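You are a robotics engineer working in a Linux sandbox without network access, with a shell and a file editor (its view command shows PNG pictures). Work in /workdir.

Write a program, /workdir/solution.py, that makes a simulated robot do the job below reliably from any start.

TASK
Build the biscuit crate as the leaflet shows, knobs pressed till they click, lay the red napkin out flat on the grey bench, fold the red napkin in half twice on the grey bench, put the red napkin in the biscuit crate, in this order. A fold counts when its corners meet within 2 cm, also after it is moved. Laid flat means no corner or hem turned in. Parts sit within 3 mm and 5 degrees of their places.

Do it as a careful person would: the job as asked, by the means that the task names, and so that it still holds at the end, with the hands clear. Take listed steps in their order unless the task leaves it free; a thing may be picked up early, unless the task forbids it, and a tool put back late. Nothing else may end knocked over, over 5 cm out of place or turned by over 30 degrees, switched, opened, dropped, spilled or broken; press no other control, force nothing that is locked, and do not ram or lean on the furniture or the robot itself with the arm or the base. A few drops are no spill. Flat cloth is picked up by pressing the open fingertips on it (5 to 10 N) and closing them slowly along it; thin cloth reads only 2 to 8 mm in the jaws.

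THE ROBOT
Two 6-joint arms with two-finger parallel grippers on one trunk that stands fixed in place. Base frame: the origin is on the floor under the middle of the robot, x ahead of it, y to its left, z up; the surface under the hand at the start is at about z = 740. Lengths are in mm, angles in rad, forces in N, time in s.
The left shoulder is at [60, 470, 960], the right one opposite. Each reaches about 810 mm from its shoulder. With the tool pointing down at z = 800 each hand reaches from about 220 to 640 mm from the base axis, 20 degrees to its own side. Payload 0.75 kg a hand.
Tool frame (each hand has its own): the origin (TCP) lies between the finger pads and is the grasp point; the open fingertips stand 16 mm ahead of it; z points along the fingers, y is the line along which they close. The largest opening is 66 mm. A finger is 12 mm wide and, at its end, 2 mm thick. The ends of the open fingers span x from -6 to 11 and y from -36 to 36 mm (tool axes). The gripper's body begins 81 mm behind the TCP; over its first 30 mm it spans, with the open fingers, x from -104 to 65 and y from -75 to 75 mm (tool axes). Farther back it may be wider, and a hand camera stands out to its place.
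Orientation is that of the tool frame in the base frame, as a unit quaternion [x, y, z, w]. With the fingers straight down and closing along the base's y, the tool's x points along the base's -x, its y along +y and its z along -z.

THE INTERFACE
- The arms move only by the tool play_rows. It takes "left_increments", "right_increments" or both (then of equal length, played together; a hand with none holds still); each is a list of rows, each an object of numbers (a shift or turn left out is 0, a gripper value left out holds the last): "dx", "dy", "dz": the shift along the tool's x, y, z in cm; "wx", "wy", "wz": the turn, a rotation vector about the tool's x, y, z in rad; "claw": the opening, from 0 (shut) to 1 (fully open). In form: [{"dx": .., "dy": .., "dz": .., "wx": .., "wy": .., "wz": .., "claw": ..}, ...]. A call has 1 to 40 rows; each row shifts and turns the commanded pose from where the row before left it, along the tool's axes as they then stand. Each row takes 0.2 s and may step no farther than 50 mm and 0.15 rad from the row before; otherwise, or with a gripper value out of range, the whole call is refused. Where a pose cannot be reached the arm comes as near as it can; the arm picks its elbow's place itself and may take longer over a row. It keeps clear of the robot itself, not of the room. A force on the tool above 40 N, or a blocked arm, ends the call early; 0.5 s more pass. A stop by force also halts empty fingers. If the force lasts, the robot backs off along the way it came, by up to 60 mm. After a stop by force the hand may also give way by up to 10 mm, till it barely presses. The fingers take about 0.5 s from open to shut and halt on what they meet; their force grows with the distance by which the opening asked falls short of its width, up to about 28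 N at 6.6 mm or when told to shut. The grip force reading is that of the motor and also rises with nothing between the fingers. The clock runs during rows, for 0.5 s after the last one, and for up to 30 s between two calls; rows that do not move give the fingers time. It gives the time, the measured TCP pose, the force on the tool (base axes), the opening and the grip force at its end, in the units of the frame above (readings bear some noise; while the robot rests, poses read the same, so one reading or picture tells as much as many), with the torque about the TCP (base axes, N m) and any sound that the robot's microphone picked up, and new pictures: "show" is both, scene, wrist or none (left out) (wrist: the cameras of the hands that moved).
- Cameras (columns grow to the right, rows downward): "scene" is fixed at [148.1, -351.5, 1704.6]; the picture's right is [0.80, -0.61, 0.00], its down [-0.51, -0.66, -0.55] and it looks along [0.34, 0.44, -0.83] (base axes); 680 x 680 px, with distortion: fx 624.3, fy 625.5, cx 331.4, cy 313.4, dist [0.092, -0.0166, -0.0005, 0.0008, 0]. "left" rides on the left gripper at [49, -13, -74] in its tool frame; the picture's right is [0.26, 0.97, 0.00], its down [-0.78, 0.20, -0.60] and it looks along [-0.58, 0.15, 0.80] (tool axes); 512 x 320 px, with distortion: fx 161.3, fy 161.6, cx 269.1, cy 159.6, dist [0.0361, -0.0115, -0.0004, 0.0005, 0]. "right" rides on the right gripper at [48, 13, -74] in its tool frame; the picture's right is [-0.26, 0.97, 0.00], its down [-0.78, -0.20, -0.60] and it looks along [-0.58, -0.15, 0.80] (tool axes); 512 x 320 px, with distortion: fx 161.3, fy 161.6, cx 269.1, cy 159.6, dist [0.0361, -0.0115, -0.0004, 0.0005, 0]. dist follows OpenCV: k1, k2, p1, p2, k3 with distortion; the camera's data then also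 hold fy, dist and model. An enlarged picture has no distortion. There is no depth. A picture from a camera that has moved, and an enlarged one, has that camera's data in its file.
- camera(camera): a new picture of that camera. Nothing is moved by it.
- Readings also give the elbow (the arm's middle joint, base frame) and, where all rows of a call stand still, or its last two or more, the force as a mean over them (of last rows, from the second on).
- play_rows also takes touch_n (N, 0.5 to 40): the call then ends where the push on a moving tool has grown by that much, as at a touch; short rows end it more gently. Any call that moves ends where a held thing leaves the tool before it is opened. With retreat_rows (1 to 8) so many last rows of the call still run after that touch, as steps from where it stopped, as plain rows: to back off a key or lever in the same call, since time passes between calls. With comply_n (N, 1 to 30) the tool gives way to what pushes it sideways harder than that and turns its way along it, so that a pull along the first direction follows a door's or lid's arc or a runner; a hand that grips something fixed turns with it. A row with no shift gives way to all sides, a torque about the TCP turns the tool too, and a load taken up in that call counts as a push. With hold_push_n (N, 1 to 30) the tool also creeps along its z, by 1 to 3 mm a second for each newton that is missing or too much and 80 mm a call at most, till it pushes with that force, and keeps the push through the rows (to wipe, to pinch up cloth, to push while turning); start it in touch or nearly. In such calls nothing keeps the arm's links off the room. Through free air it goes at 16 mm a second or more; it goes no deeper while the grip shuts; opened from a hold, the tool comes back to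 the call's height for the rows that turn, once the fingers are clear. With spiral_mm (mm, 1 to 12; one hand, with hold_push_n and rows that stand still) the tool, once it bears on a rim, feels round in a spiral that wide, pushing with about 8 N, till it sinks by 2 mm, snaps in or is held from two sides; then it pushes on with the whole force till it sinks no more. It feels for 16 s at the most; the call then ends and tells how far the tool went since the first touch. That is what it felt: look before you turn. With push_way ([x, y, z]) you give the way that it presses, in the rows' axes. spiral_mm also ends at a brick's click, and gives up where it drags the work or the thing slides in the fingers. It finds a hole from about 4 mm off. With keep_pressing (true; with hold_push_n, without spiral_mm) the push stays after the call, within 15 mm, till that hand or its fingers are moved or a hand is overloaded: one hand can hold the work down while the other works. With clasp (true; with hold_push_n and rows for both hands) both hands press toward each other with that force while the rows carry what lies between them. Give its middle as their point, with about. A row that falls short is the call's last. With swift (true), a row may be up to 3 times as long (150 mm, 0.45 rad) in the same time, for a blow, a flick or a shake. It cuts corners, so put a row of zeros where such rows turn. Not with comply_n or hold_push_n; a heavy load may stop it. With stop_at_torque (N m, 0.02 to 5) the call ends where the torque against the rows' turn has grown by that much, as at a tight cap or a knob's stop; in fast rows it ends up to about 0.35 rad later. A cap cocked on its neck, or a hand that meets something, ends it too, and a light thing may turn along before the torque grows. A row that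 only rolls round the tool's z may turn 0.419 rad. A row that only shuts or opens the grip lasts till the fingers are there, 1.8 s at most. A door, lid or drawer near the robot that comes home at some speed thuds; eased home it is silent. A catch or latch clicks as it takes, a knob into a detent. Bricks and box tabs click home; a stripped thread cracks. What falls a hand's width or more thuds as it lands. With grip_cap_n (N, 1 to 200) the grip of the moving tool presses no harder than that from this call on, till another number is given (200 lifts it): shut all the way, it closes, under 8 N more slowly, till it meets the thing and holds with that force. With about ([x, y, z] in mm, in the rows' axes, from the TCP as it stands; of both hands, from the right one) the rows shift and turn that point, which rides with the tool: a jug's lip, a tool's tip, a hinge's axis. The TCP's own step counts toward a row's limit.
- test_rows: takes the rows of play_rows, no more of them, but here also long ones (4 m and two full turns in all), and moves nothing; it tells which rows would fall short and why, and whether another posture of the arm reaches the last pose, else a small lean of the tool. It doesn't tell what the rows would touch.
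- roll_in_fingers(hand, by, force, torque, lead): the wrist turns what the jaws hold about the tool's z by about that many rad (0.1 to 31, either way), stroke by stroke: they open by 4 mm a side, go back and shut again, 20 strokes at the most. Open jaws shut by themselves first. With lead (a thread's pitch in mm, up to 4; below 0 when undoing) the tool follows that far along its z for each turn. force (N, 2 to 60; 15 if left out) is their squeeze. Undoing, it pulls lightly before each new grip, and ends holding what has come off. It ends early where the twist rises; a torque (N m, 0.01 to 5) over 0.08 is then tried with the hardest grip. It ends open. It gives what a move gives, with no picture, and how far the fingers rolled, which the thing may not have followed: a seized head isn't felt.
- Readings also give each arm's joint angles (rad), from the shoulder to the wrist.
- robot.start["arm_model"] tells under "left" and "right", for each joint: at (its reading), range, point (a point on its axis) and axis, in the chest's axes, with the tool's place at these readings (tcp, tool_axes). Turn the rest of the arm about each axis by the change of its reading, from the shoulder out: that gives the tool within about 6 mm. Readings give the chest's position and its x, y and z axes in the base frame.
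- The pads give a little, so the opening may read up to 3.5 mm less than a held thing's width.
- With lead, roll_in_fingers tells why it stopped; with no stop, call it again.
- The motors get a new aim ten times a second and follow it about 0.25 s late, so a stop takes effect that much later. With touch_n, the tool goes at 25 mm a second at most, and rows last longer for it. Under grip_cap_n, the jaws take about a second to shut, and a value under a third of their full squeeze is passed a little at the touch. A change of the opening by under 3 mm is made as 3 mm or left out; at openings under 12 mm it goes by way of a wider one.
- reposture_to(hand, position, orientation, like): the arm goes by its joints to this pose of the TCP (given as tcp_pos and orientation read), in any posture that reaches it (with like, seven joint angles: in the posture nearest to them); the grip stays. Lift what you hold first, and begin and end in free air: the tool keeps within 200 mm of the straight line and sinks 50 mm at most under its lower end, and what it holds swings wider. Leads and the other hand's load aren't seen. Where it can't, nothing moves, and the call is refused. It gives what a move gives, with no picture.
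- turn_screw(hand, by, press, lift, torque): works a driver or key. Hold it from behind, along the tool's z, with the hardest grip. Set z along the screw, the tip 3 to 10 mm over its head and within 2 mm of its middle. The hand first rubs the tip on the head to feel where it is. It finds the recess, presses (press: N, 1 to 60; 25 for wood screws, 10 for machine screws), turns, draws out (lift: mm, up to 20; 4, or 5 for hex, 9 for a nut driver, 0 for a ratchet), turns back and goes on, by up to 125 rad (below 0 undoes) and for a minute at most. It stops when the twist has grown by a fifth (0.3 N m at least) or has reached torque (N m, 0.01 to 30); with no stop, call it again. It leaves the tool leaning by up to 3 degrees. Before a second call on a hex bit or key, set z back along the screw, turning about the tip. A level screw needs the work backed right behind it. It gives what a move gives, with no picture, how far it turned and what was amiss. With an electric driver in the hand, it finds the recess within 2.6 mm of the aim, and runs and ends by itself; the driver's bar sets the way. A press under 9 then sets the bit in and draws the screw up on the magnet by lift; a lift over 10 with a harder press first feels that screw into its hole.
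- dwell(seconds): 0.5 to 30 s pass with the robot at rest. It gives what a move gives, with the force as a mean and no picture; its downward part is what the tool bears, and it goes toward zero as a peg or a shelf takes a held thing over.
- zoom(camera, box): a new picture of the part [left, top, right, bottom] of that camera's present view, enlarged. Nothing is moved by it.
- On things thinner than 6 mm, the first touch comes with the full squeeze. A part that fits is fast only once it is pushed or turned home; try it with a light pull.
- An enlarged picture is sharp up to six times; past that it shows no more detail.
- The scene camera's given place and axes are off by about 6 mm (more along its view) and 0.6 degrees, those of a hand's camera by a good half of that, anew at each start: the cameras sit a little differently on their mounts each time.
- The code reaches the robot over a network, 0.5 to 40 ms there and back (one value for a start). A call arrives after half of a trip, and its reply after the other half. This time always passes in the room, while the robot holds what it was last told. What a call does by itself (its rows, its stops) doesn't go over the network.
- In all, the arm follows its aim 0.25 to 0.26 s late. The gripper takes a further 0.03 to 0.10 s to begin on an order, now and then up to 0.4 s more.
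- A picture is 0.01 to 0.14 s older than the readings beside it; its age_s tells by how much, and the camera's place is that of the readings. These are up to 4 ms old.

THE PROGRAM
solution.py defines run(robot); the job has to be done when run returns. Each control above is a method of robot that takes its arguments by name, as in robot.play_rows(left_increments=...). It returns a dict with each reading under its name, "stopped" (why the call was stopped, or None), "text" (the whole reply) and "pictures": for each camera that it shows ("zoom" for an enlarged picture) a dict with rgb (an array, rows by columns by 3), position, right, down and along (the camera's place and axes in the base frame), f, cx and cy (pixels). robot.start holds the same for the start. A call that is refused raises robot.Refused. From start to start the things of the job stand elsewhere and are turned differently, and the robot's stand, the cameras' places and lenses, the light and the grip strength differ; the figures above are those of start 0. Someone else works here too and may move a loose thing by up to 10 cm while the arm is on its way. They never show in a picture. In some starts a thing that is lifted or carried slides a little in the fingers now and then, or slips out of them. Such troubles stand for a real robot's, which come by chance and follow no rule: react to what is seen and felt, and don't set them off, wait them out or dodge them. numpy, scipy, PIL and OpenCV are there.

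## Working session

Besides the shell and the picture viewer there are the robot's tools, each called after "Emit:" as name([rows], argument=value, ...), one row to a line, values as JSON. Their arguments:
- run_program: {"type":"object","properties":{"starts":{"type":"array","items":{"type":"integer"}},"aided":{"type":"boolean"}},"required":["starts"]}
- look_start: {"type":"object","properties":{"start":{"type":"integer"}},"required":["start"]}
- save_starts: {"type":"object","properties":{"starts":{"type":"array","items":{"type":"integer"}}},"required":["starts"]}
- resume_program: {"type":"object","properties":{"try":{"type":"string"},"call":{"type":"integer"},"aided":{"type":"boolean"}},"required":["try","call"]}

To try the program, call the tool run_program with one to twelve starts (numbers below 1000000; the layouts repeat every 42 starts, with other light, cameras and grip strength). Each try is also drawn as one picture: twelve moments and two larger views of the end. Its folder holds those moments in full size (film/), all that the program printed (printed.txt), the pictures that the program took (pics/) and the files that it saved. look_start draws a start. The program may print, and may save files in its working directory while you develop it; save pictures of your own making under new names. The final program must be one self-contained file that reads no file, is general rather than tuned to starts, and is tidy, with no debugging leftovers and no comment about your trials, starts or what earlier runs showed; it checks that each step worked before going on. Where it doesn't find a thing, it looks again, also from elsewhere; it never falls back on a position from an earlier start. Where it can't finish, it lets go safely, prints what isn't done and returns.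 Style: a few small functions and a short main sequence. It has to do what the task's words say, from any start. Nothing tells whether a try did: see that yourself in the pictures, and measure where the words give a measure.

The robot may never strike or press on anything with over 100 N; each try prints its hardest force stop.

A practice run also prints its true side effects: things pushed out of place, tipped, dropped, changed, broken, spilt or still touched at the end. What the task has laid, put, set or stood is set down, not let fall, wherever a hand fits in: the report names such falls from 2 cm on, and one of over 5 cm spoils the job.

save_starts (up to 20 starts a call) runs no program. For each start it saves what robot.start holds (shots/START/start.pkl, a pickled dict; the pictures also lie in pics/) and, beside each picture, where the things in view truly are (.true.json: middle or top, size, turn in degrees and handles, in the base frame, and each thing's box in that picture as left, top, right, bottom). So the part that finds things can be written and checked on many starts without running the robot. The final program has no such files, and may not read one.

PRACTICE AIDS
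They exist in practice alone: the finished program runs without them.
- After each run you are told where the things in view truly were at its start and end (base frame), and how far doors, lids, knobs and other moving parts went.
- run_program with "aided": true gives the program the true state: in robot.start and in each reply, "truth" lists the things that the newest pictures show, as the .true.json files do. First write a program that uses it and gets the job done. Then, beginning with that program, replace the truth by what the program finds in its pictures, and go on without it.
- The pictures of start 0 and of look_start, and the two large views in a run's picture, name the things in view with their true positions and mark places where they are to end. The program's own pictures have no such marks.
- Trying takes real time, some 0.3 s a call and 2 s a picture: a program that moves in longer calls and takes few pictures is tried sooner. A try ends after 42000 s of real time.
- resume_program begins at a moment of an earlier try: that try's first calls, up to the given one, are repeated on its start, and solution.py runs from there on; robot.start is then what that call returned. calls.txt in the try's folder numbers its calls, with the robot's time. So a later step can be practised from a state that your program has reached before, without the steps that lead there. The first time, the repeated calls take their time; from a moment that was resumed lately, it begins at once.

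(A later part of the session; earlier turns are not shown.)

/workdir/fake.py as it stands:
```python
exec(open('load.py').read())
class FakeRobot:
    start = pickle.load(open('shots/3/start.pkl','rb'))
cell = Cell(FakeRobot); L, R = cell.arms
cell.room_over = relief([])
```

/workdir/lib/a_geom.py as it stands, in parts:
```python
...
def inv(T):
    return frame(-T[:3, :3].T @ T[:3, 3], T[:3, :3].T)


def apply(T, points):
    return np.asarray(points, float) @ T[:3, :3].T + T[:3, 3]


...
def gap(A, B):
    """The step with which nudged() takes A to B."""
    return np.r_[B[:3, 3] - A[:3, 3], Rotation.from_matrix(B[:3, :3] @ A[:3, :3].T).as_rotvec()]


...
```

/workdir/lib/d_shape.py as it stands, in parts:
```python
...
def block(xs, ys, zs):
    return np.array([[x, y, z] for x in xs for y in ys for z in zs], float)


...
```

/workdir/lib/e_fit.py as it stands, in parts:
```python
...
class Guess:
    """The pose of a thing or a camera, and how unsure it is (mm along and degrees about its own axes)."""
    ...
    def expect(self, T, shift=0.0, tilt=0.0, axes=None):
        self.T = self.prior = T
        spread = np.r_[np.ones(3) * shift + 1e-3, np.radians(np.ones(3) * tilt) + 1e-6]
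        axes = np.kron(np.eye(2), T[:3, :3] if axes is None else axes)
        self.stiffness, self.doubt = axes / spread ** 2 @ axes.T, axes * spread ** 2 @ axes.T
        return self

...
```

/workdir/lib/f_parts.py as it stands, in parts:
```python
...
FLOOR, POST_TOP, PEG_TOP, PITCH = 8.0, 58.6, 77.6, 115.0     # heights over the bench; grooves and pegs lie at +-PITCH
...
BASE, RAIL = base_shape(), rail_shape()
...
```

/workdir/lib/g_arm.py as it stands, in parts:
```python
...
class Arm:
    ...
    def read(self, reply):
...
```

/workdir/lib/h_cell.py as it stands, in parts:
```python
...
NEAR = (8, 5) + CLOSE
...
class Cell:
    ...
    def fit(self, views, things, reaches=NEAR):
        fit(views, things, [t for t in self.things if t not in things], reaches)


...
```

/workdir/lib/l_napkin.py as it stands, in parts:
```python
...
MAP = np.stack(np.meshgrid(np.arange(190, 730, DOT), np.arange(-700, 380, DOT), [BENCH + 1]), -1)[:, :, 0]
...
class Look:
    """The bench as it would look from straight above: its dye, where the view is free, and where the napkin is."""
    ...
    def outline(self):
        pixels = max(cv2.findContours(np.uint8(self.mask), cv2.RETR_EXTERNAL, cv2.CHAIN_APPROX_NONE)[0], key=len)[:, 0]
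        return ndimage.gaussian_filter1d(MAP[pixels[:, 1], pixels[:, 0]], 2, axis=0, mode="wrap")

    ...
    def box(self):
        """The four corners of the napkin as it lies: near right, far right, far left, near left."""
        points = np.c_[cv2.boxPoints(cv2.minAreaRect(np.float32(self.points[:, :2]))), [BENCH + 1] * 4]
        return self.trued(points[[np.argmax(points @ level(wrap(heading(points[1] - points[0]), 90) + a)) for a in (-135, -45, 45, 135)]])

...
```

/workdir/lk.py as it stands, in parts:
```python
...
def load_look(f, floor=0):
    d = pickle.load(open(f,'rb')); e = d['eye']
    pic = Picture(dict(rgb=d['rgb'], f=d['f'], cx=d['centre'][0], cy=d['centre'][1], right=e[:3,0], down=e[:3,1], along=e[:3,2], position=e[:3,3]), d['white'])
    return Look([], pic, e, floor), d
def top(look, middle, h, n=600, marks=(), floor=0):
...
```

View /workdir/tmp/m.jpg

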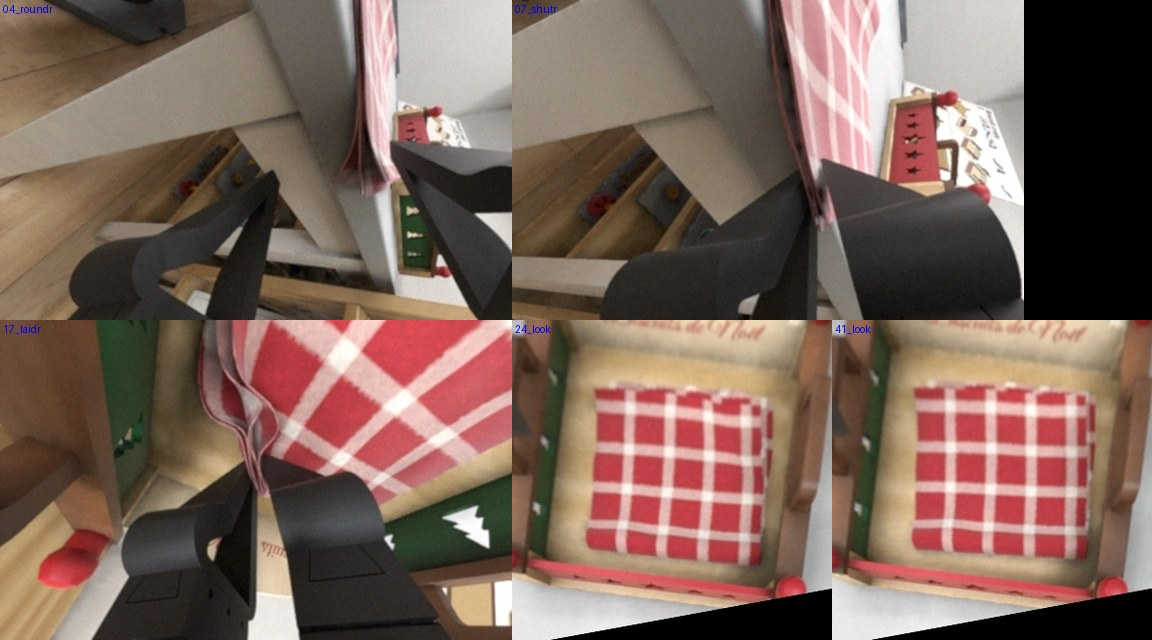

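```bash
cd /workdir && cat lk.py && cat > tmp/m1.py <<'E'
exec(open('lk.py').read())
import pickle
d='runs/157_start13/'
st=pickle.load(open(d+'in920.pkl','rb'))
things=[Guess(T,globals()[n]) for T,n,_ in st['things']]
base=[t for t in things if t.shape is BASE][0]
s=pickle.load(open(d+'v0941_look.pkl','rb'))
print(base.T)
import inspect
E
python3 tmp/m1.py; cat lib/c_eye.py lib/h_cell.py
```

```text
exec(open('fake.py').read())
def load_look(f, floor=0):
    d = pickle.load(open(f,'rb')); e = d['eye']
    pic = Picture(dict(rgb=d['rgb'], f=d['f'], cx=d['centre'][0], cy=d['centre'][1], right=e[:3,0], down=e[:3,1], along=e[:3,2], position=e[:3,3]), d['white'])
    return Look([], pic, e, floor), d
def top(look, middle, h, n=600, marks=(), floor=0):
    xs = middle[0] + np.linspace(h, -h, n); ys = middle[1] + np.linspace(h, -h, n)
    Pp = np.stack(np.broadcast_arrays(xs[:, None], ys[None, :], 741.+floor), -1)
    im = cv2.remap(look.picture.rgb, (look.picture.project(Pp, look.eye) - 0.5).astype(np.float32), None, cv2.INTER_LINEAR)
    px = lambda p: (int((middle[1] + h - p[1]) * (n - 1) / (2 * h)), int((middle[0] + h - p[0]) * (n - 1) / (2 * h)))
    for pts, col in marks:
        for p in pts: cv2.circle(im, px(p), 3, col, -1 if len(pts) < 70 else 1)
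    return im[..., ::-1].copy()
[[   0.99    0.12   -0.    629.61]
 [  -0.12    0.99    0.   -366.75]
 [   0.     -0.      1.    740.  ]
 [   0.      0.      0.      1.  ]]


# ---------------------------------------------------------------- cameras

def ramp(values, low, high):
    return np.clip((values - low) / (high - low), 0, 1)


class Picture:
    """A picture and the pose of its camera (eye: x to the right, y down, z along the view)."""

    def __init__(self, data, white=(1.0, 1.0, 1.0)):
        self.rgb = np.asarray(data["rgb"])
        self.white = white #D
        self.f, self.centre = float(data["f"]), np.array([data["cx"], data["cy"]], float)
        axes = np.column_stack([data["right"], data["down"], data["along"]])
        self.eye = frame(data["position"], Rotation.from_matrix(axes).as_matrix())
        self.size = np.array(self.rgb.shape[1::-1])
        self.smooth = cv2.GaussianBlur(self.rgb.astype(np.float32), (0, 0), 0.8)
        logs = np.log(self.smooth / np.float32(white) + 4)
        self.redness, self.warmth = logs[..., 0] - logs[..., 1], logs[..., 0] - logs[..., 2]
        self.known = {}

    def likeness(self, colour):
        """For each pixel, from 0 to 1, how much it looks like a part of this colour."""
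        if colour not in self.known:
            red, warm, light = self.redness, self.warmth, self.smooth.max(2)
            self.known[colour] = {
                "red": lambda: ramp(red, 0.35, 0.6) * ramp(warm - red, 0.35, 0.2),
                "pink": lambda: ramp(red, 0.06, 0.14) * ramp(warm - red, 0.3, 0.2),
                "green": lambda: ramp(-red, 0.12, 0.3),
                "wood": lambda: ramp(warm, 0.12, 0.28) * ramp(red, 0.45, 0.33) * ramp(red, -0.05, 0.0),
                "cream": lambda: ramp(warm, 0.04, 0.12) * ramp(warm, 0.5, 0.32) * ramp(red, 0.17, 0.09) * ramp(red, -0.1, -0.04),
                "brown": lambda: ramp(red, 0.17, 0.28) * ramp(red, 0.75, 0.6) * ramp(warm - red, 0.03, 0.1),
                "robot": lambda: ramp(light, 70, 45) * ramp(np.abs(warm) + np.abs(red), 0.3, 0.15),
            }[colour]().astype(np.float32)
        return self.known[colour]

    def project(self, points, eye):
        local = apply(inv(eye), points)
        return self.centre + self.f * local[..., :2] / np.maximum(local[..., 2:], 1.0)

    def rays(self, pixels, eye):
        flat = (np.asarray(pixels, float) - self.centre) / self.f
        return unit(np.concatenate([flat, np.ones_like(flat[..., :1])], -1)) @ eye[:3, :3].T

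    def on_level(self, pixels, eye, height):
        """Where the rays through the pixels meet a level plane."""
        rays = self.rays(pixels, eye)
        return eye[:3, 3] + rays * ((height - eye[2, 3]) / np.minimum(rays[..., 2:], -1e-3))

    def bench_colour(self):
        """The colour cast: the commonest hue on the grey bench."""
        grid = np.mgrid[:self.size[0]:4, :self.size[1]:4].reshape(2, -1).T
        colours = self.smooth[grid[:, 1], grid[:, 0]]
        on_bench = np.all(np.abs(self.on_level(grid, self.eye, BENCH)[:, :2] - [620, 50]) < [360, 520], axis=1)
        casts = (colours / (colours[:, 1:2] + 1))[on_bench & (colours.min(1) > 60) & (colours.max(1) < 250)]
        alike = np.abs(casts[::7, None] - casts).max(2) < 0.04
        return np.median(casts[alike[alike.sum(1).argmax()]], axis=0)


class Camera:
    """One of the three cameras; it takes enlarged pictures, which have no distortion."""

    def __init__(self, robot, name):
        data = robot.start["pictures"][name]
        self.robot, self.name, self.dist = robot, name, data.get("dist", [0, 0])
        self.first = Picture(data)
        self.white = self.first.bench_colour()

    def shoot(self, box=None):
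        box = (0, 0, *self.first.size) if box is None else box
        return Picture(self.robot.zoom(camera=self.name, box=[int(v) for v in box])["pictures"]["zoom"], self.white)

    def box_round(self, points, eye, margin=0.15):
        """The box in the camera's view, of the view's own shape, that holds the points."""
        local, size = apply(inv(eye), points), self.first.size
        flat = local[:, :2] / np.maximum(local[:, 2:], 1.0)
        r2 = np.minimum((flat ** 2).sum(1, keepdims=True), 4)
        pixels = self.first.centre + self.first.f * flat * (1 + self.dist[0] * r2 + self.dist[1] * r2 ** 2)
        pixels = np.clip(pixels, 0, size)
        half = np.clip((np.ptp(pixels, axis=0) / size).max() * (1 + 2 * margin), 1 / 6.5, 1) * size / 2
        middle = np.clip((pixels.min(0) + pixels.max(0)) / 2, half, size - half)
        return np.r_[middle - half, middle + half].round()


# ---------------------------------------------------------------- looking

CLOSE = (3, 1.5, 0.8, 0.6)               # how far (mm) the rounds of a fit look for an edge
NEAR = (8, 5) + CLOSE
FAR = (30, 20, 12) + NEAR
PATIENCE = 7000.0                        # seconds after which nothing is begun anew


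class Cell:
    """The robot, and what is known of the things on the bench."""

    def __init__(self, robot):
        self.robot = robot
        self.arms = self.left, self.right = Arm(robot, "left"), Arm(robot, "right")
        self.scene = Camera(robot, "scene")
        self.scene_eye = self.scene.first.eye
        self.things, self.base, self.rack = [], None, None
        self.watcher = self.right        # the arm whose camera is on the crate
        self.chance = np.random.default_rng(0)     # varies the way of a renewed attempt
        self.missed = []                 # places where the napkin has just not been got hold of
        self.layings = 0                 # how often in a row the open napkin has been laid out anew
        self.unpressed = None            # a knob that is on its peg but not yet pressed home
        self.bench_end = -np.inf         # where the bench ends on the right, once that has been seen
        self.built = {}                  # the parts on the base, each with its place in the base's frame

    def has_time(self):
        return max(arm.clock for arm in self.arms) < PATIENCE

    def other(self, arm):
        return self.left if arm is self.right else self.right

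    def place_crate(self, T):
        self.base.T = T
        for part, place in self.built.items():
            part.T = T @ place

    def views(self, regions, arms=(), scene=True, trust=1.0):
        """Enlarged pictures of each region (a set of points), each with a Guess of its camera."""
        views = []
        if scene:
            eye = Guess(self.scene_eye, None, 0.3 * trust, 0.02 * trust)
            views += [(self.scene.shoot(self.scene.box_round(points, eye.T)), eye) for points in regions]
        for arm in arms:
            pictures = [arm.camera.shoot(arm.camera.box_round(points, arm.eye(arm.joints))) for points in regions]
            eye = Guess(arm.eye(arm.joints_of(pictures[len(pictures) // 2])), None, trust, 0.15 * trust)
            views += [(picture, eye) for picture in pictures]
        return views

    def fit(self, views, things, reaches=NEAR):
        fit(views, things, [t for t in self.things if t not in things], reaches)


def aimed(arm, target, distance, bearing, elevation, roll=0.0, off=25.0):
    """The tool pose from which the hand's camera sees the target clear of the fingers."""
    sight = -(np.cos(np.radians(elevation)) * level(bearing) + np.sin(np.radians(elevation)) * Z)
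    right = unit(np.cross(Z, sight))
    axes = np.column_stack([right, np.cross(sight, right), sight]) @ turn(Z, roll) @ turn(X, -off)
    return frame(target - distance * sight, axes) @ inv(arm.mount)


def park(*arms):
    for arm in arms:
        T = frame([250, 470 if arm.side == "left" else -450, 1020], pointing_down())
        if not np.allclose(arm.goal, T):
            arm.swing(T)


def clear_view(cell, middle):
    """Takes the hands to where they hide least of a place from the scene camera."""
    arm, eye = cell.right, cell.scene_eye[:3, 3]
    sights = unit(np.r_[middle[:2], BENCH] + block(*[np.linspace(-210, 210, 11)] * 2, [0]) - eye)

    def hidden(T):
        body = arm.bones(arm.posture(T)).reshape(-1, 3) - eye
        return np.mean(np.linalg.norm(np.cross(sights[:, None], body), axis=-1).min(1) < 65)

    park(*cell.arms)
    rest = min(arm.goal, frame([230, -620, 950], pointing_down(-40)), frame([760, -450, 930], pointing_down(0, 50)), key=hidden)
    if rest is not arm.goal:
        arm.swing(rest)


def calibrate(cell, arm, base):
    """Finds the errors of an arm's readings by looking at the crate's base from several sides."""
    side = 1 if arm.side == "left" else -1
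    for distance, turned, elevation, roll in ((300, 0, 55, 0), (260, 35, 65, 50), (300, -30, 45, -40), (240, 20, 80, -50),
                                              (360, 30, 40, 10), (260, -15, 60, 60), (330, 0, 70, 0)):
        target = base.T[:3, 3] + 30 * Z
        T = aimed(arm, target, distance, heading(arm.shoulder - target) + side * turned, elevation, side * roll)
        if arm.posture(T) is None:
            continue
        arm.swing(T)
        arm.grip(OPENING, 1)
        base.expect(base.T)
        picture = arm.camera.shoot()
        eye = Guess(arm.eye(arm.joints_of(picture)), None, 10, 4)
        cell.fit([(picture, eye)], [base], (30,) + FAR)
        pictures = [arm.camera.shoot(arm.camera.box_round(apply(base.T, block(xs, ys, [0, 80])), eye.T, 0))
                    for xs in ((-140, -40), (40, 140)) for ys in ((-140, -40), (40, 140))]
        cell.fit([(picture, eye) for picture in pictures], [base], CLOSE)
        log('cal', arm.side, base.matched, base.seen, gap(eye.prior, eye.T)[:3], np.degrees(gap(eye.prior, eye.T)[3:]))
        if base.share > 0.45:
            arm.learn(arm.joints_of(pictures[2]), eye)
    log('errors', np.degrees(arm.errors[:6]), arm.errors[6:12])
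```

```bash
cd /workdir && cat > tmp/m1.py <<'E'
exec(open('lk.py').read())
import pickle
d='runs/157_start13/'
st=pickle.load(open(d+'in920.pkl','rb'))
things=[Guess(T,globals()[n]) for T,n,_ in st['things']]
base=[t for t in things if t.shape is BASE][0]
ims=[]
for f in ('v0924','v0941'):
    l,dd=load_look(d+f+'_look.pkl',FLOOR+3)
    region = np.abs(apply(inv(base.T), MAP)[..., :2]).max(2) < 108
    look=Look([t for t in things if t is not base], l.picture, l.eye, FLOOR+3,(),region)
    ims.append(top(look,base.T[:3,3],160,600,[(look.outline()[::3],(0,255,255)),(look.box(),(0,0,255)),(apply(base.T,block([-112,112],[-112,112],[0])),(0,255,0))],FLOOR+3))
cv2.imwrite('tmp/m.jpg',np.hstack(ims))
E
python3 tmp/m1.py; cat lib/j_crate.py | sed -n 1,110p
```

```text
# ---------------------------------------------------------------- sides and rails

CRATE_AT = frame([398, 72, BENCH], turn(Z, -3))      # where the left arm reaches all of the crate
CARRY = BENCH + 165                                  # with the tool this high, what it carries clears the crate


def strain(q):
    """How awkward a posture is: near a joint's end, with the elbow stretched, or with the wrist straight."""
    room = np.minimum(q - LIMITS[:, 0], LIMITS[:, 1] - q)
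    straight = np.interp(abs(q[4]), [0, 0.25, 0.5], [20, 1.5, 0])
    return 10 * np.maximum(0.25 - room, 0).sum() + 3 * max(1.0 - q[2], 0) + straight + 0.5 * (q[4] < 0) + 0.1 * abs(q[5])


def column(arm, T, top):
    """The strain of going straight down to T from the height top, and the posture up there."""
    start = arm.posture(T)
    postures = None if start is None else arm.postures(line(T, shifted(T, (top - T[2, 3]) * Z), step=45), start)
    return (np.inf, None) if postures is None else (max(map(strain, [start] + postures)), postures[-1])


def swing_over(arm, T, top):
    cost, q = column(arm, T, top)
    if q is None:
        raise Failed(f"the {arm.side} arm cannot reach {T[:3, 3].round()}")
    arm.swing(shifted(T, (top - T[2, 3]) * Z), q)


def grip_height(part):
    return 32.0 if part.shape is RAIL else part.shape.corners[:, 2].max() - 14


def wall_holds(part):
    """The ways to hold a side or a rail in its middle, leaning along it, each with a cost."""
    return [((lean / 18) ** 2, frame(grip_height(part) * Z, turn(Y, lean) @ pointing_down(flip)) @ frame(-3 * X))
            for flip in (0, 180) for lean in range(-40, 41, 5)]


def cheapest(arm, ways):
    """Of ways (cost, tool pose at the start, at the end, ...), the one that is easiest for the arm."""
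    def effort(way):
        (a, first), (b, last) = (column(arm, T, max(CARRY, T[2, 3] + 50)) for T in way[1:3])
        return way[0] + a + b + (0.3 * np.abs(first - last).max() if np.isfinite(a + b) else 0)
    cost, best = min(((effort(way), way) for way in ways), key=lambda pair: pair[0])
    log('plan', cost, best[0])
    if not np.isfinite(cost):
        raise Failed(f"a part of the crate is out of the {arm.side} arm's reach")
    return best


def watch_from(cell, bearing):
    """Turns a hand's camera on the crate: the left one from the left, else the right one."""
    cell.watcher = cell.left if bearing > 0 else cell.right
    middle = cell.base.T[:3, 3] + 40 * Z
    views = (400, bearing, 36), (450, bearing, 55), (560, bearing, 40), (620, heading(cell.watcher.shoulder - middle), 36)
    poses = [aimed(cell.watcher, middle, *view) for view in views]
    cell.watcher.swing(next((T for T in poses if cell.watcher.posture(T) is not None), poses[0]))


def find_crate(cell):
    """Checks that the crate is where it was, and looks for it if it is not."""
    base, arm = cell.base, cell.watcher
    for attempt in range(4):
        before = base.expect(base.T, (8, 8, 0), (0, 0, 3)).T
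        cell.fit(cell.views([base.corners], cell.arms if attempt > 1 else [arm], scene=attempt > 0), [base], (12,) + NEAR)
        log('crate', attempt, base.share, deg(gap(before, base.T))[[0, 1, 5]])
        if base.share > 0.3:
            return cell.place_crate(base.T)
        cell.place_crate(before)
        picture, eye = (arm.camera.shoot(), arm.eye(arm.joints)) if attempt == 1 else (cell.scene.shoot(), cell.scene_eye)
        search(picture, eye, [base, *cell.built], 140, range(-45, 45, 3))
    raise Failed("the crate is not to be seen")


def crate_holds(cell):
    """Where the crate, as far as it is built, can be held to draw it along."""
    if not cell.built:
        return [(0, frame([-PITCH, y, 45], pointing_down(yaw))) for y in (-PITCH, PITCH) for yaw in (0, 90, -90)]
    tops = {tuple(place[:2, 3]): (part, place) for part, place in cell.built.items() if part.shape is not KNOB}
    return [(cost, place @ hold) for part, place in tops.values() for cost, hold in wall_holds(part)]


def move_crate(cell, arm, goal, within):
    """Draws the crate over the bench while the other hand watches, going past the goal by as much as it lags."""
    base, bearing = cell.base, -110 if arm is cell.left else 100
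    arrived = lambda: np.all(np.abs(gap(base.T, goal)[[0, 1, 5]]) < [within, within, within / 90])
    park(arm)
    watch_from(cell, bearing)
    find_crate(cell)
    for _ in range(5):
        log('move', deg(gap(base.T, goal))[[0, 1, 5]])
        if arrived():
            return
        hold = cheapest(arm, [(cost, base.T @ hold, goal @ hold, hold) for cost, hold in crate_holds(cell)])[3]
        swing_over(arm, base.T @ hold, CARRY + 15)
        arm.move(shifted(base.T @ hold, 60 * Z), width=46, rest=1)
        before = base.T
        find_crate(cell)
        if np.linalg.norm(gap(before, base.T)[:3]) < 8:
            arm.move(base.T @ hold, step=8, rest=1)
            arm.grip(0, 4)
            rep(arm, 'post')
            for _ in range(4):
                if arrived() or arm.width < 3:
                    break
                start, step = arm.goal @ inv(hold), gap(base.T, goal) * [1, 1, 0, 0, 0, 1]
                arm.play([T @ hold for T in line(start, nudged(start, step), step=np.clip(np.linalg.norm(step) / 30, 5, 10))])
                cell.place_crate(frame((arm.pose @ inv(hold))[:3, 3] * [1, 1, 0] + BENCH * Z, goal[:3, :3]))
                if np.linalg.norm(step) > 150:
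```

View /workdir/tmp/m.jpg

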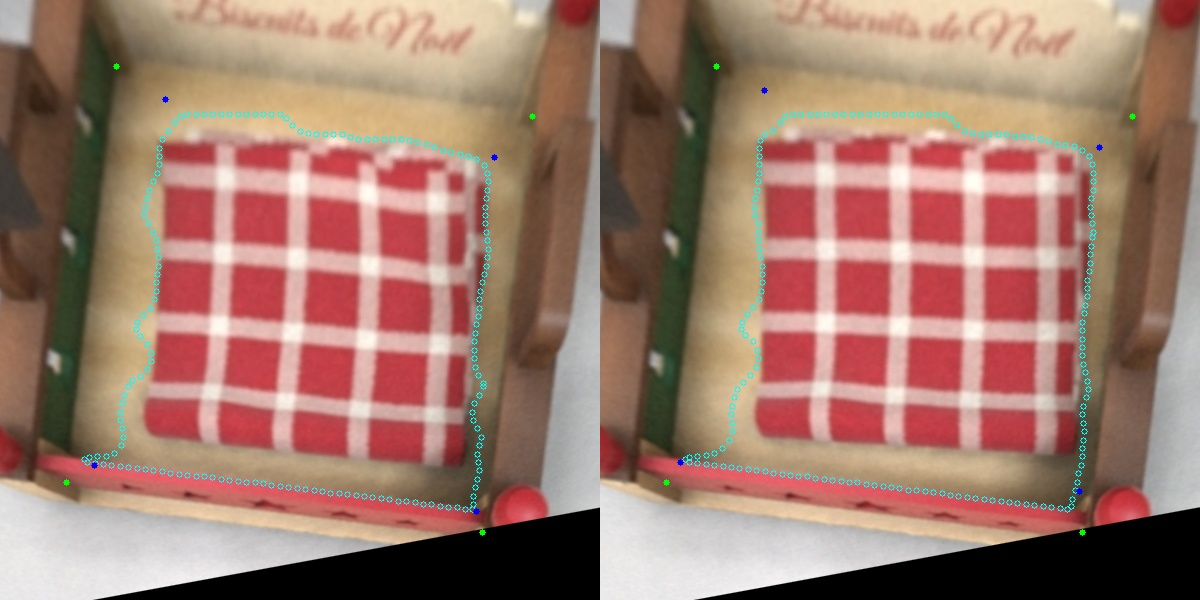

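```bash
cd /workdir && cat lib/e_fit.py | sed -n 1,178p; cat lib/f_parts.py
```

```text
# ---------------------------------------------------------------- fitting shapes to pictures

class Guess:
    """The pose of a thing or a camera, and how unsure it is (mm along and degrees about its own axes)."""

    def __init__(self, T, shape=None, shift=0.0, tilt=0.0):
        self.shape, self.seen, self.matched = shape, 0, 0
        self.expect(T, shift, tilt)

    def expect(self, T, shift=0.0, tilt=0.0, axes=None):
        self.T = self.prior = T
        spread = np.r_[np.ones(3) * shift + 1e-3, np.radians(np.ones(3) * tilt) + 1e-6]
        axes = np.kron(np.eye(2), T[:3, :3] if axes is None else axes)
        self.stiffness, self.doubt = axes / spread ** 2 @ axes.T, axes * spread ** 2 @ axes.T
        return self

    @property
    def corners(self):
        return apply(self.T, self.shape.corners)

    @property
    def share(self):
        """The share of its edges that the last fit found in the pictures."""
        return self.matched / max(self.seen, 40)


def blocked(things, starts, ways, shrink=0.12):
    hit = np.zeros(len(starts), bool)
    for thing in things:
        hit |= thing.shape.crossed(apply(inv(thing.T), starts), ways @ thing.T[:3, :3], shrink)
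    return hit


def visible_edges(thing, things, picture, eye, outline_only):
    """Edge points of the thing that the camera should see, their normals in the picture, and which are outline."""
    shape, T = thing.shape, thing.T
    sight = apply(inv(T), eye[:3, 3]) - shape.points
    front = np.einsum("nkj,nj->nk", shape.faces, unit(sight))
    outline = front[:, 0] * front[:, 1] < 0
    crease = (front.min(1) > 0.12) & (shape.sharp | shape.rim)
    points = apply(T, shape.points)
    pixels = picture.project(points, eye)
    inside = np.all((pixels > 4) & (pixels < picture.size - 5), axis=1) & (apply(inv(eye), points)[:, 2] > 20)
    i = np.flatnonzero(inside & (outline if outline_only else outline | crease))
    i = i[~blocked(things, points[i], eye[:3, 3] - points[i])]
    along = picture.project(apply(T, shape.points[i] + 0.1 * shape.along[i]), eye) - pixels[i]
    outward = unit(shape.faces[i].sum(1)) @ T[:3, :3].T
    normals = unit(along[:, ::-1] * [1, -1])
    normals *= np.sign(((picture.project(points[i] + 0.1 * outward, eye) - pixels[i]) * normals).sum(1) + 1e-9)[:, None]
    cells = np.column_stack([pixels[i] // 5, np.round(normals * 1.5)]).astype(int)
    keep = np.unique(cells, axis=0, return_index=True)[1]
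    i, normals, outward = i[keep], normals[keep], outward[keep]
    beside = points[i] + 0.6 * outward
    alike = [t for t in things if t.shape.colour == shape.colour]
    free = outline[i] & ~blocked(alike, beside, 400 * unit(beside - eye[:3, 3]), 0)
    keep = free if outline_only else np.ones(len(i), bool)
    return shape.points[i][keep], pixels[i][keep], normals[keep], free[keep]


def profiles(image, pixels, normals, reach):
    """The image along each normal, from -reach to reach pixels."""
    at = (pixels[:, None] + normals[:, None] * np.arange(-reach, reach + 1)[:, None] - 0.5).astype(np.float32)
    across = (normals[:, None, ::-1] * [1.2, -1.2]).astype(np.float32)
    return np.mean([cv2.remap(image, at + k * across, None, cv2.INTER_LINEAR, borderMode=cv2.BORDER_REPLICATE)
                    for k in (-1, 0, 1)], axis=0)


def find_edges(picture, colour, pixels, normals, free, reach, coarse):
    """How far along each normal the edge lies in the picture, and how clear it is (0 to 1)."""
    pad = 6
    own = ndimage.uniform_filter1d(profiles(picture.likeness(colour), pixels, normals, reach + pad), 4, axis=1, origin=-1)
    dark = profiles(picture.likeness("robot"), pixels, normals, reach + pad)
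    span = np.arange(pad, pad + 2 * reach + 1)
    before, after = own[:, span - 3], own[:, span + 2]
    clear = 1 - dark[:, span + 3]
    if coarse:
        score = np.maximum(before - after, 0) * clear
    else:
        line = profiles(picture.smooth, pixels, normals, reach + pad)
        slope = np.linalg.norm(line[:, span + 1] - line[:, span - 1], axis=2)
        broad = np.linalg.norm(line[:, span + 4] - line[:, span - 4], axis=2)
        slope *= (slope > 0.3 * broad)
        strength = slope / (slope + 6 + 0.04 * line[:, span].mean(2))
        peak = slope >= ndimage.maximum_filter1d(slope, 3, axis=1)
        score = strength * peak * clear * np.maximum(before, 0.05) * np.where(free[:, None], 1 - 0.7 * after, 0.8)
    offsets = span - pad - reach
    best = np.argmax(score * np.exp(-0.6 * (offsets / reach) ** 2), axis=1)
    rows, found = np.arange(len(best)), offsets[best].astype(float)
    if not coarse:
        a, b, c = (np.linalg.norm(line[rows, span[best] + k + 1] - line[rows, span[best] + k - 1], axis=1) for k in (-1, 0, 1))
        found += np.clip(0.5 * (a - c) / np.minimum(a - 2 * b + c, -1e-6), -1, 1)
    return found, np.clip(score[rows, best] * 2 - 0.3, 0, 1)


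def fit(views, things, others=(), reaches=(8, 5, 3, 1.5, 0.8, 0.6)):
    """Moves the things and the cameras until the things' edges lie on those in the pictures.

    views: (picture, Guess of its camera); others: things that only hide; reaches: how far (mm) each round looks."""
    unknowns = list(things) + list({id(eye): eye for _, eye in views}.values())
    slot = {id(g): slice(6 * k, 6 * k + 6) for k, g in enumerate(unknowns)}
    for reach in reaches:
        coarse, matches = reach > 2.0, []
        for thing in things:
            thing.seen = thing.matched = 0
            for picture, eye in views:
                points, pixels, normals, free = visible_edges(thing, list(things) + list(others), picture, eye.T, coarse)
                if len(points) < 4:
                    continue
                scale = picture.f / np.median(apply(inv(eye.T) @ thing.T, points)[:, 2])
                span = int(np.clip(reach * scale, 5 if coarse else 2, 70))
                found, clear = find_edges(picture, thing.shape.colour, pixels, normals, free, span, coarse)
                matches.append((thing, picture, eye, points, normals, (pixels * normals).sum(1) + found, clear, span, scale))
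        for shrink in (1.0, 0.6, 0.4, 0.3):
            H = block_diag(*[g.stiffness for g in unknowns])
            pull = np.concatenate([g.stiffness @ gap(g.T, g.prior) for g in unknowns])
            for thing, picture, eye, points, normals, target, clear, span, scale in matches:
                world = apply(thing.T, points)
                local = apply(inv(eye.T), world)
                miss = target - (picture.project(world, eye.T) * normals).sum(1)
                slope = np.column_stack([normals, -(normals * local[:, :2]).sum(1) / local[:, 2]])
                slope = (slope * picture.f / local[:, 2:]) @ eye.T[:3, :3].T
                J = np.zeros((len(world), len(H)))
                J[:, slot[id(thing)]] = np.hstack([slope, np.cross(world - thing.T[:3, 3], slope)])
                J[:, slot[id(eye)]] = -np.hstack([slope, np.cross(world - eye.T[:3, 3], slope)])
                width = max(span * shrink, 0.8)
                noise = (0.5 * width + 2 if coarse else 0.6) + 0.15 * scale
                weight = clear / (1 + (miss / width) ** 2) ** 2 / noise ** 2 / 8
                H += J.T @ (J * weight[:, None])
                pull += J.T @ (weight * miss)
                if shrink == 0.3:
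                    thing.seen += len(miss)
                    thing.matched += int(((np.abs(miss) < max(1.0, 0.4 * scale)) & (clear > 0.2)).sum())
            step = np.linalg.solve(H, pull)
            for g in unknowns:
                g.T = nudged(g.T, step[slot[id(g)]])
    doubt = np.linalg.inv(H)
    for g in unknowns:
        g.doubt = doubt[slot[id(g)], slot[id(g)]]
    return matches


def paint(things, to_pixels, eye, size):
    """A picture of the things as the eye sees them: in each pixel the number of the thing, or -1."""
    canvas = np.full(size[::-1], -1, np.int16)
    solids = [(k, apply(thing.T, vertices)) for k, thing in enumerate(things) for vertices in thing.shape.vertices]
    for k, points in sorted(solids, key=lambda s: -np.linalg.norm(s[1].mean(0) - eye[:3, 3]) - 1e3 * (s[1][:, 2].max() < BENCH + 9)):
        cv2.fillConvexPoly(canvas, cv2.convexHull(np.round((to_pixels(points) - 0.5) * 8).astype(np.int32)), k, shift=3)
    return canvas


def search(picture, eye, things, reach, yaws, others=(), cell=2.5):
    """Shifts and turns a group of things over the bench to where its colours suit the picture best. Gives that score."""
    middle = np.vstack([t.corners for t in things]).mean(0)
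    half = int(max(np.linalg.norm(t.corners - middle, axis=1).max() for t in things) / cell) + 25
    span = np.arange(-half - int(reach / cell), half + int(reach / cell)) * cell + cell / 2
    plane = middle + span[None, :, None] * X + span[:, None, None] * Y
    at = (picture.project(plane, eye) - 0.5).astype(np.float32)
    flat = lambda image: cv2.remap(image, at, None, cv2.INTER_LINEAR)
    free = flat((1 - picture.likeness("robot")) * (paint(others, lambda p: picture.project(p, eye), eye, tuple(picture.size)) < 0))
    signs = {colour: (2 * flat(picture.likeness(colour)) - 1) * free for colour in {t.shape.colour for t in things} - {"grey"}}
    on_plane = lambda p: (eye[:2, 3] + (p - eye[:3, 3])[:, :2] * ((middle[2] - eye[2, 3]) / (p[:, 2:] - eye[2, 3])) - middle[:2]) / cell + half
    best = (-np.inf, None)
    for yaw in yaws:
        motion = frame(middle, turn(Z, yaw)) @ frame(-middle)
        labels = paint([Guess(motion @ t.T, t.shape) for t in things], on_plane, eye, (2 * half, 2 * half))
        ring = cv2.dilate(np.uint8(labels >= 0), np.ones((11, 11))) & (labels < 0)
        score = 0
        for colour, sign in signs.items():
            own = np.isin(labels, [k for k, t in enumerate(things) if t.shape.colour == colour])
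            weights = own / max(own.sum(), 200) - 0.5 * ring / ring.sum()
            score = score + cv2.matchTemplate(sign, weights.astype(np.float32), cv2.TM_CCORR) / (1.5 * len(signs))
        _, top, _, (column, row) = cv2.minMaxLoc(score)
        best = max(best, (top, shifted(motion, (np.array([column, row, int(reach / cell)]) - int(reach / cell)) * cell)), key=lambda b: b[0])
    for thing in things:
        thing.T = best[1] @ thing.T
    return best[0]


# ---------------------------------------------------------------- the parts of the crate

FLOOR, POST_TOP, PEG_TOP, PITCH = 8.0, 58.6, 77.6, 115.0     # heights over the bench; grooves and pegs lie at +-PITCH


def base_shape():
    plate = np.vstack([block([-125.5, 125.5], [-125.5, 125.5], [0, FLOOR]), block([-126, 126], [-126, 126], [0.5, 7.5])])
    ribs = [slab([(a, FLOOR), (b, FLOOR), (a, POST_TOP - 4), (b, POST_TOP - 4), (a + 1.5, POST_TOP), (b - 1.5, POST_TOP)],
                 [104, 110]) for a, b in ((104, 111.6), (118.4, 126))]
    post = [block([110, 126], [110, 126], [FLOOR, POST_TOP]), *ribs, *(rib[:, [1, 0, 2]] for rib in ribs),
            lathe([(3.9, POST_TOP), (3.9, PEG_TOP - 3), (2.8, PEG_TOP)], (PITCH, PITCH))]
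    return Shape("wood", [plate] + [solid @ turn(Z, 90 * k).T for k in range(4) for solid in post])


def side_shape(colour):
    arch = slab([(90 * np.cos(a), 50 + 22 * np.sin(a)) for a in np.linspace(0, np.pi, 25)], [-3, 3])
    return Shape(colour, [block([-109, 109], [-3, 3], [0, 50])] + [arch] * (colour == "cream"))


def rail_shape():
    leg = [(46.8, 8), (37.3, 8), (37.3, 32)] + [(35.5 + 11.3 * np.cos(a), 30.7 + 11.3 * np.sin(a)) for a in np.linspace(0, np.pi / 2, 5)]
    solids = [block([-126, 126], [-11, 11], [0, 8]), block([-37.5, 37.5], [-6, 6], [32, 42])]
    return Shape("brown", solids + [slab([(s * x, z) for x, z in leg], [-6, 6]) for s in (1, -1)],
                 holes=[(np.array([s * PITCH, 0, 8]), 4.35) for s in (1, -1)])


BASE, RAIL = base_shape(), rail_shape()
RED, CREAM, GREEN = map(side_shape, ("red", "cream", "green"))
KNOB = Shape("red", [lathe([(8.8, 0), (8.8, 10.7)]), lathe([(8.8, 10.7), (11, 15.4), (11, 20), (7.8, 26), (3, 28)])])
BULB = np.array([0, 0, 17.7])            # the middle of a knob's head
RACK = Shape("grey", [block([-121, 121], [-68, 68], [0, 11.5])])
BOARD = Shape("grey", [block([-185, 135], [-75, 150], [-8, 0]), block([-100, 100], [75, 150], [0, 12])]
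              + [lathe([(3, 0), (3, 8)], (-165, 37.5 + y), 8) for y in (-80, -27, 27, 80)], spacing=50)
```

```bash
cd /workdir && cat > tmp/m1.py <<'E'
exec(open('lk.py').read())
import pickle
d='runs/157_start13/'
st=pickle.load(open(d+'in920.pkl','rb'))
ims=[]
for f in ('v0924','v0941'):
    things=[Guess(T,globals()[n]) for T,n,_ in st['things']]
    base=[t for t in things if t.shape is BASE][0]
    l,dd=load_look(d+f+'_look.pkl',FLOOR+3)
    p=l.picture
    eye=Guess(l.eye,None,1,0.15); b0=base.T
    base.expect(base.T,(8,8,0),(0,0,3))
    fit([(p,eye)],[base],[t for t in things if t is not base],(12,)+NEAR)
    print(base.share, gap(b0,base.T))
    for t,(_,_,pl) in zip(things,st['things']):
        if pl is not None: t.T=base.T@pl
    region = np.abs(apply(inv(base.T), MAP)[..., :2]).max(2) < 108
    look=Look([t for t in things if t is not base], l.picture, eye.T, FLOOR+3,(),region)
    ims.append(top(look,base.T[:3,3],160,600,[(look.outline()[::3],(0,255,255)),(look.box(),(0,0,255)),(apply(base.T,block([-112,112],[-112,112],[0])),(0,255,0))],FLOOR+3))
y=p.warmth-p.redness
ims[0]=cv2.resize(cv2.applyColorMap(np.uint8(np.clip((y+0.2)/0.6*255,0,255)),cv2.COLORMAP_JET),(960,600))
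cv2.imwrite('tmp/m.jpg',np.hstack(ims))
print(dd['white'])
E
python3 tmp/m1.py
```

```text
0.5950413223140496 [ 3.37 -0.03  0.    0.    0.   -0.01]
0.5826086956521739 [ 2.69 -1.08  0.    0.    0.   -0.01]
[0.99 1.   1.  ]
```

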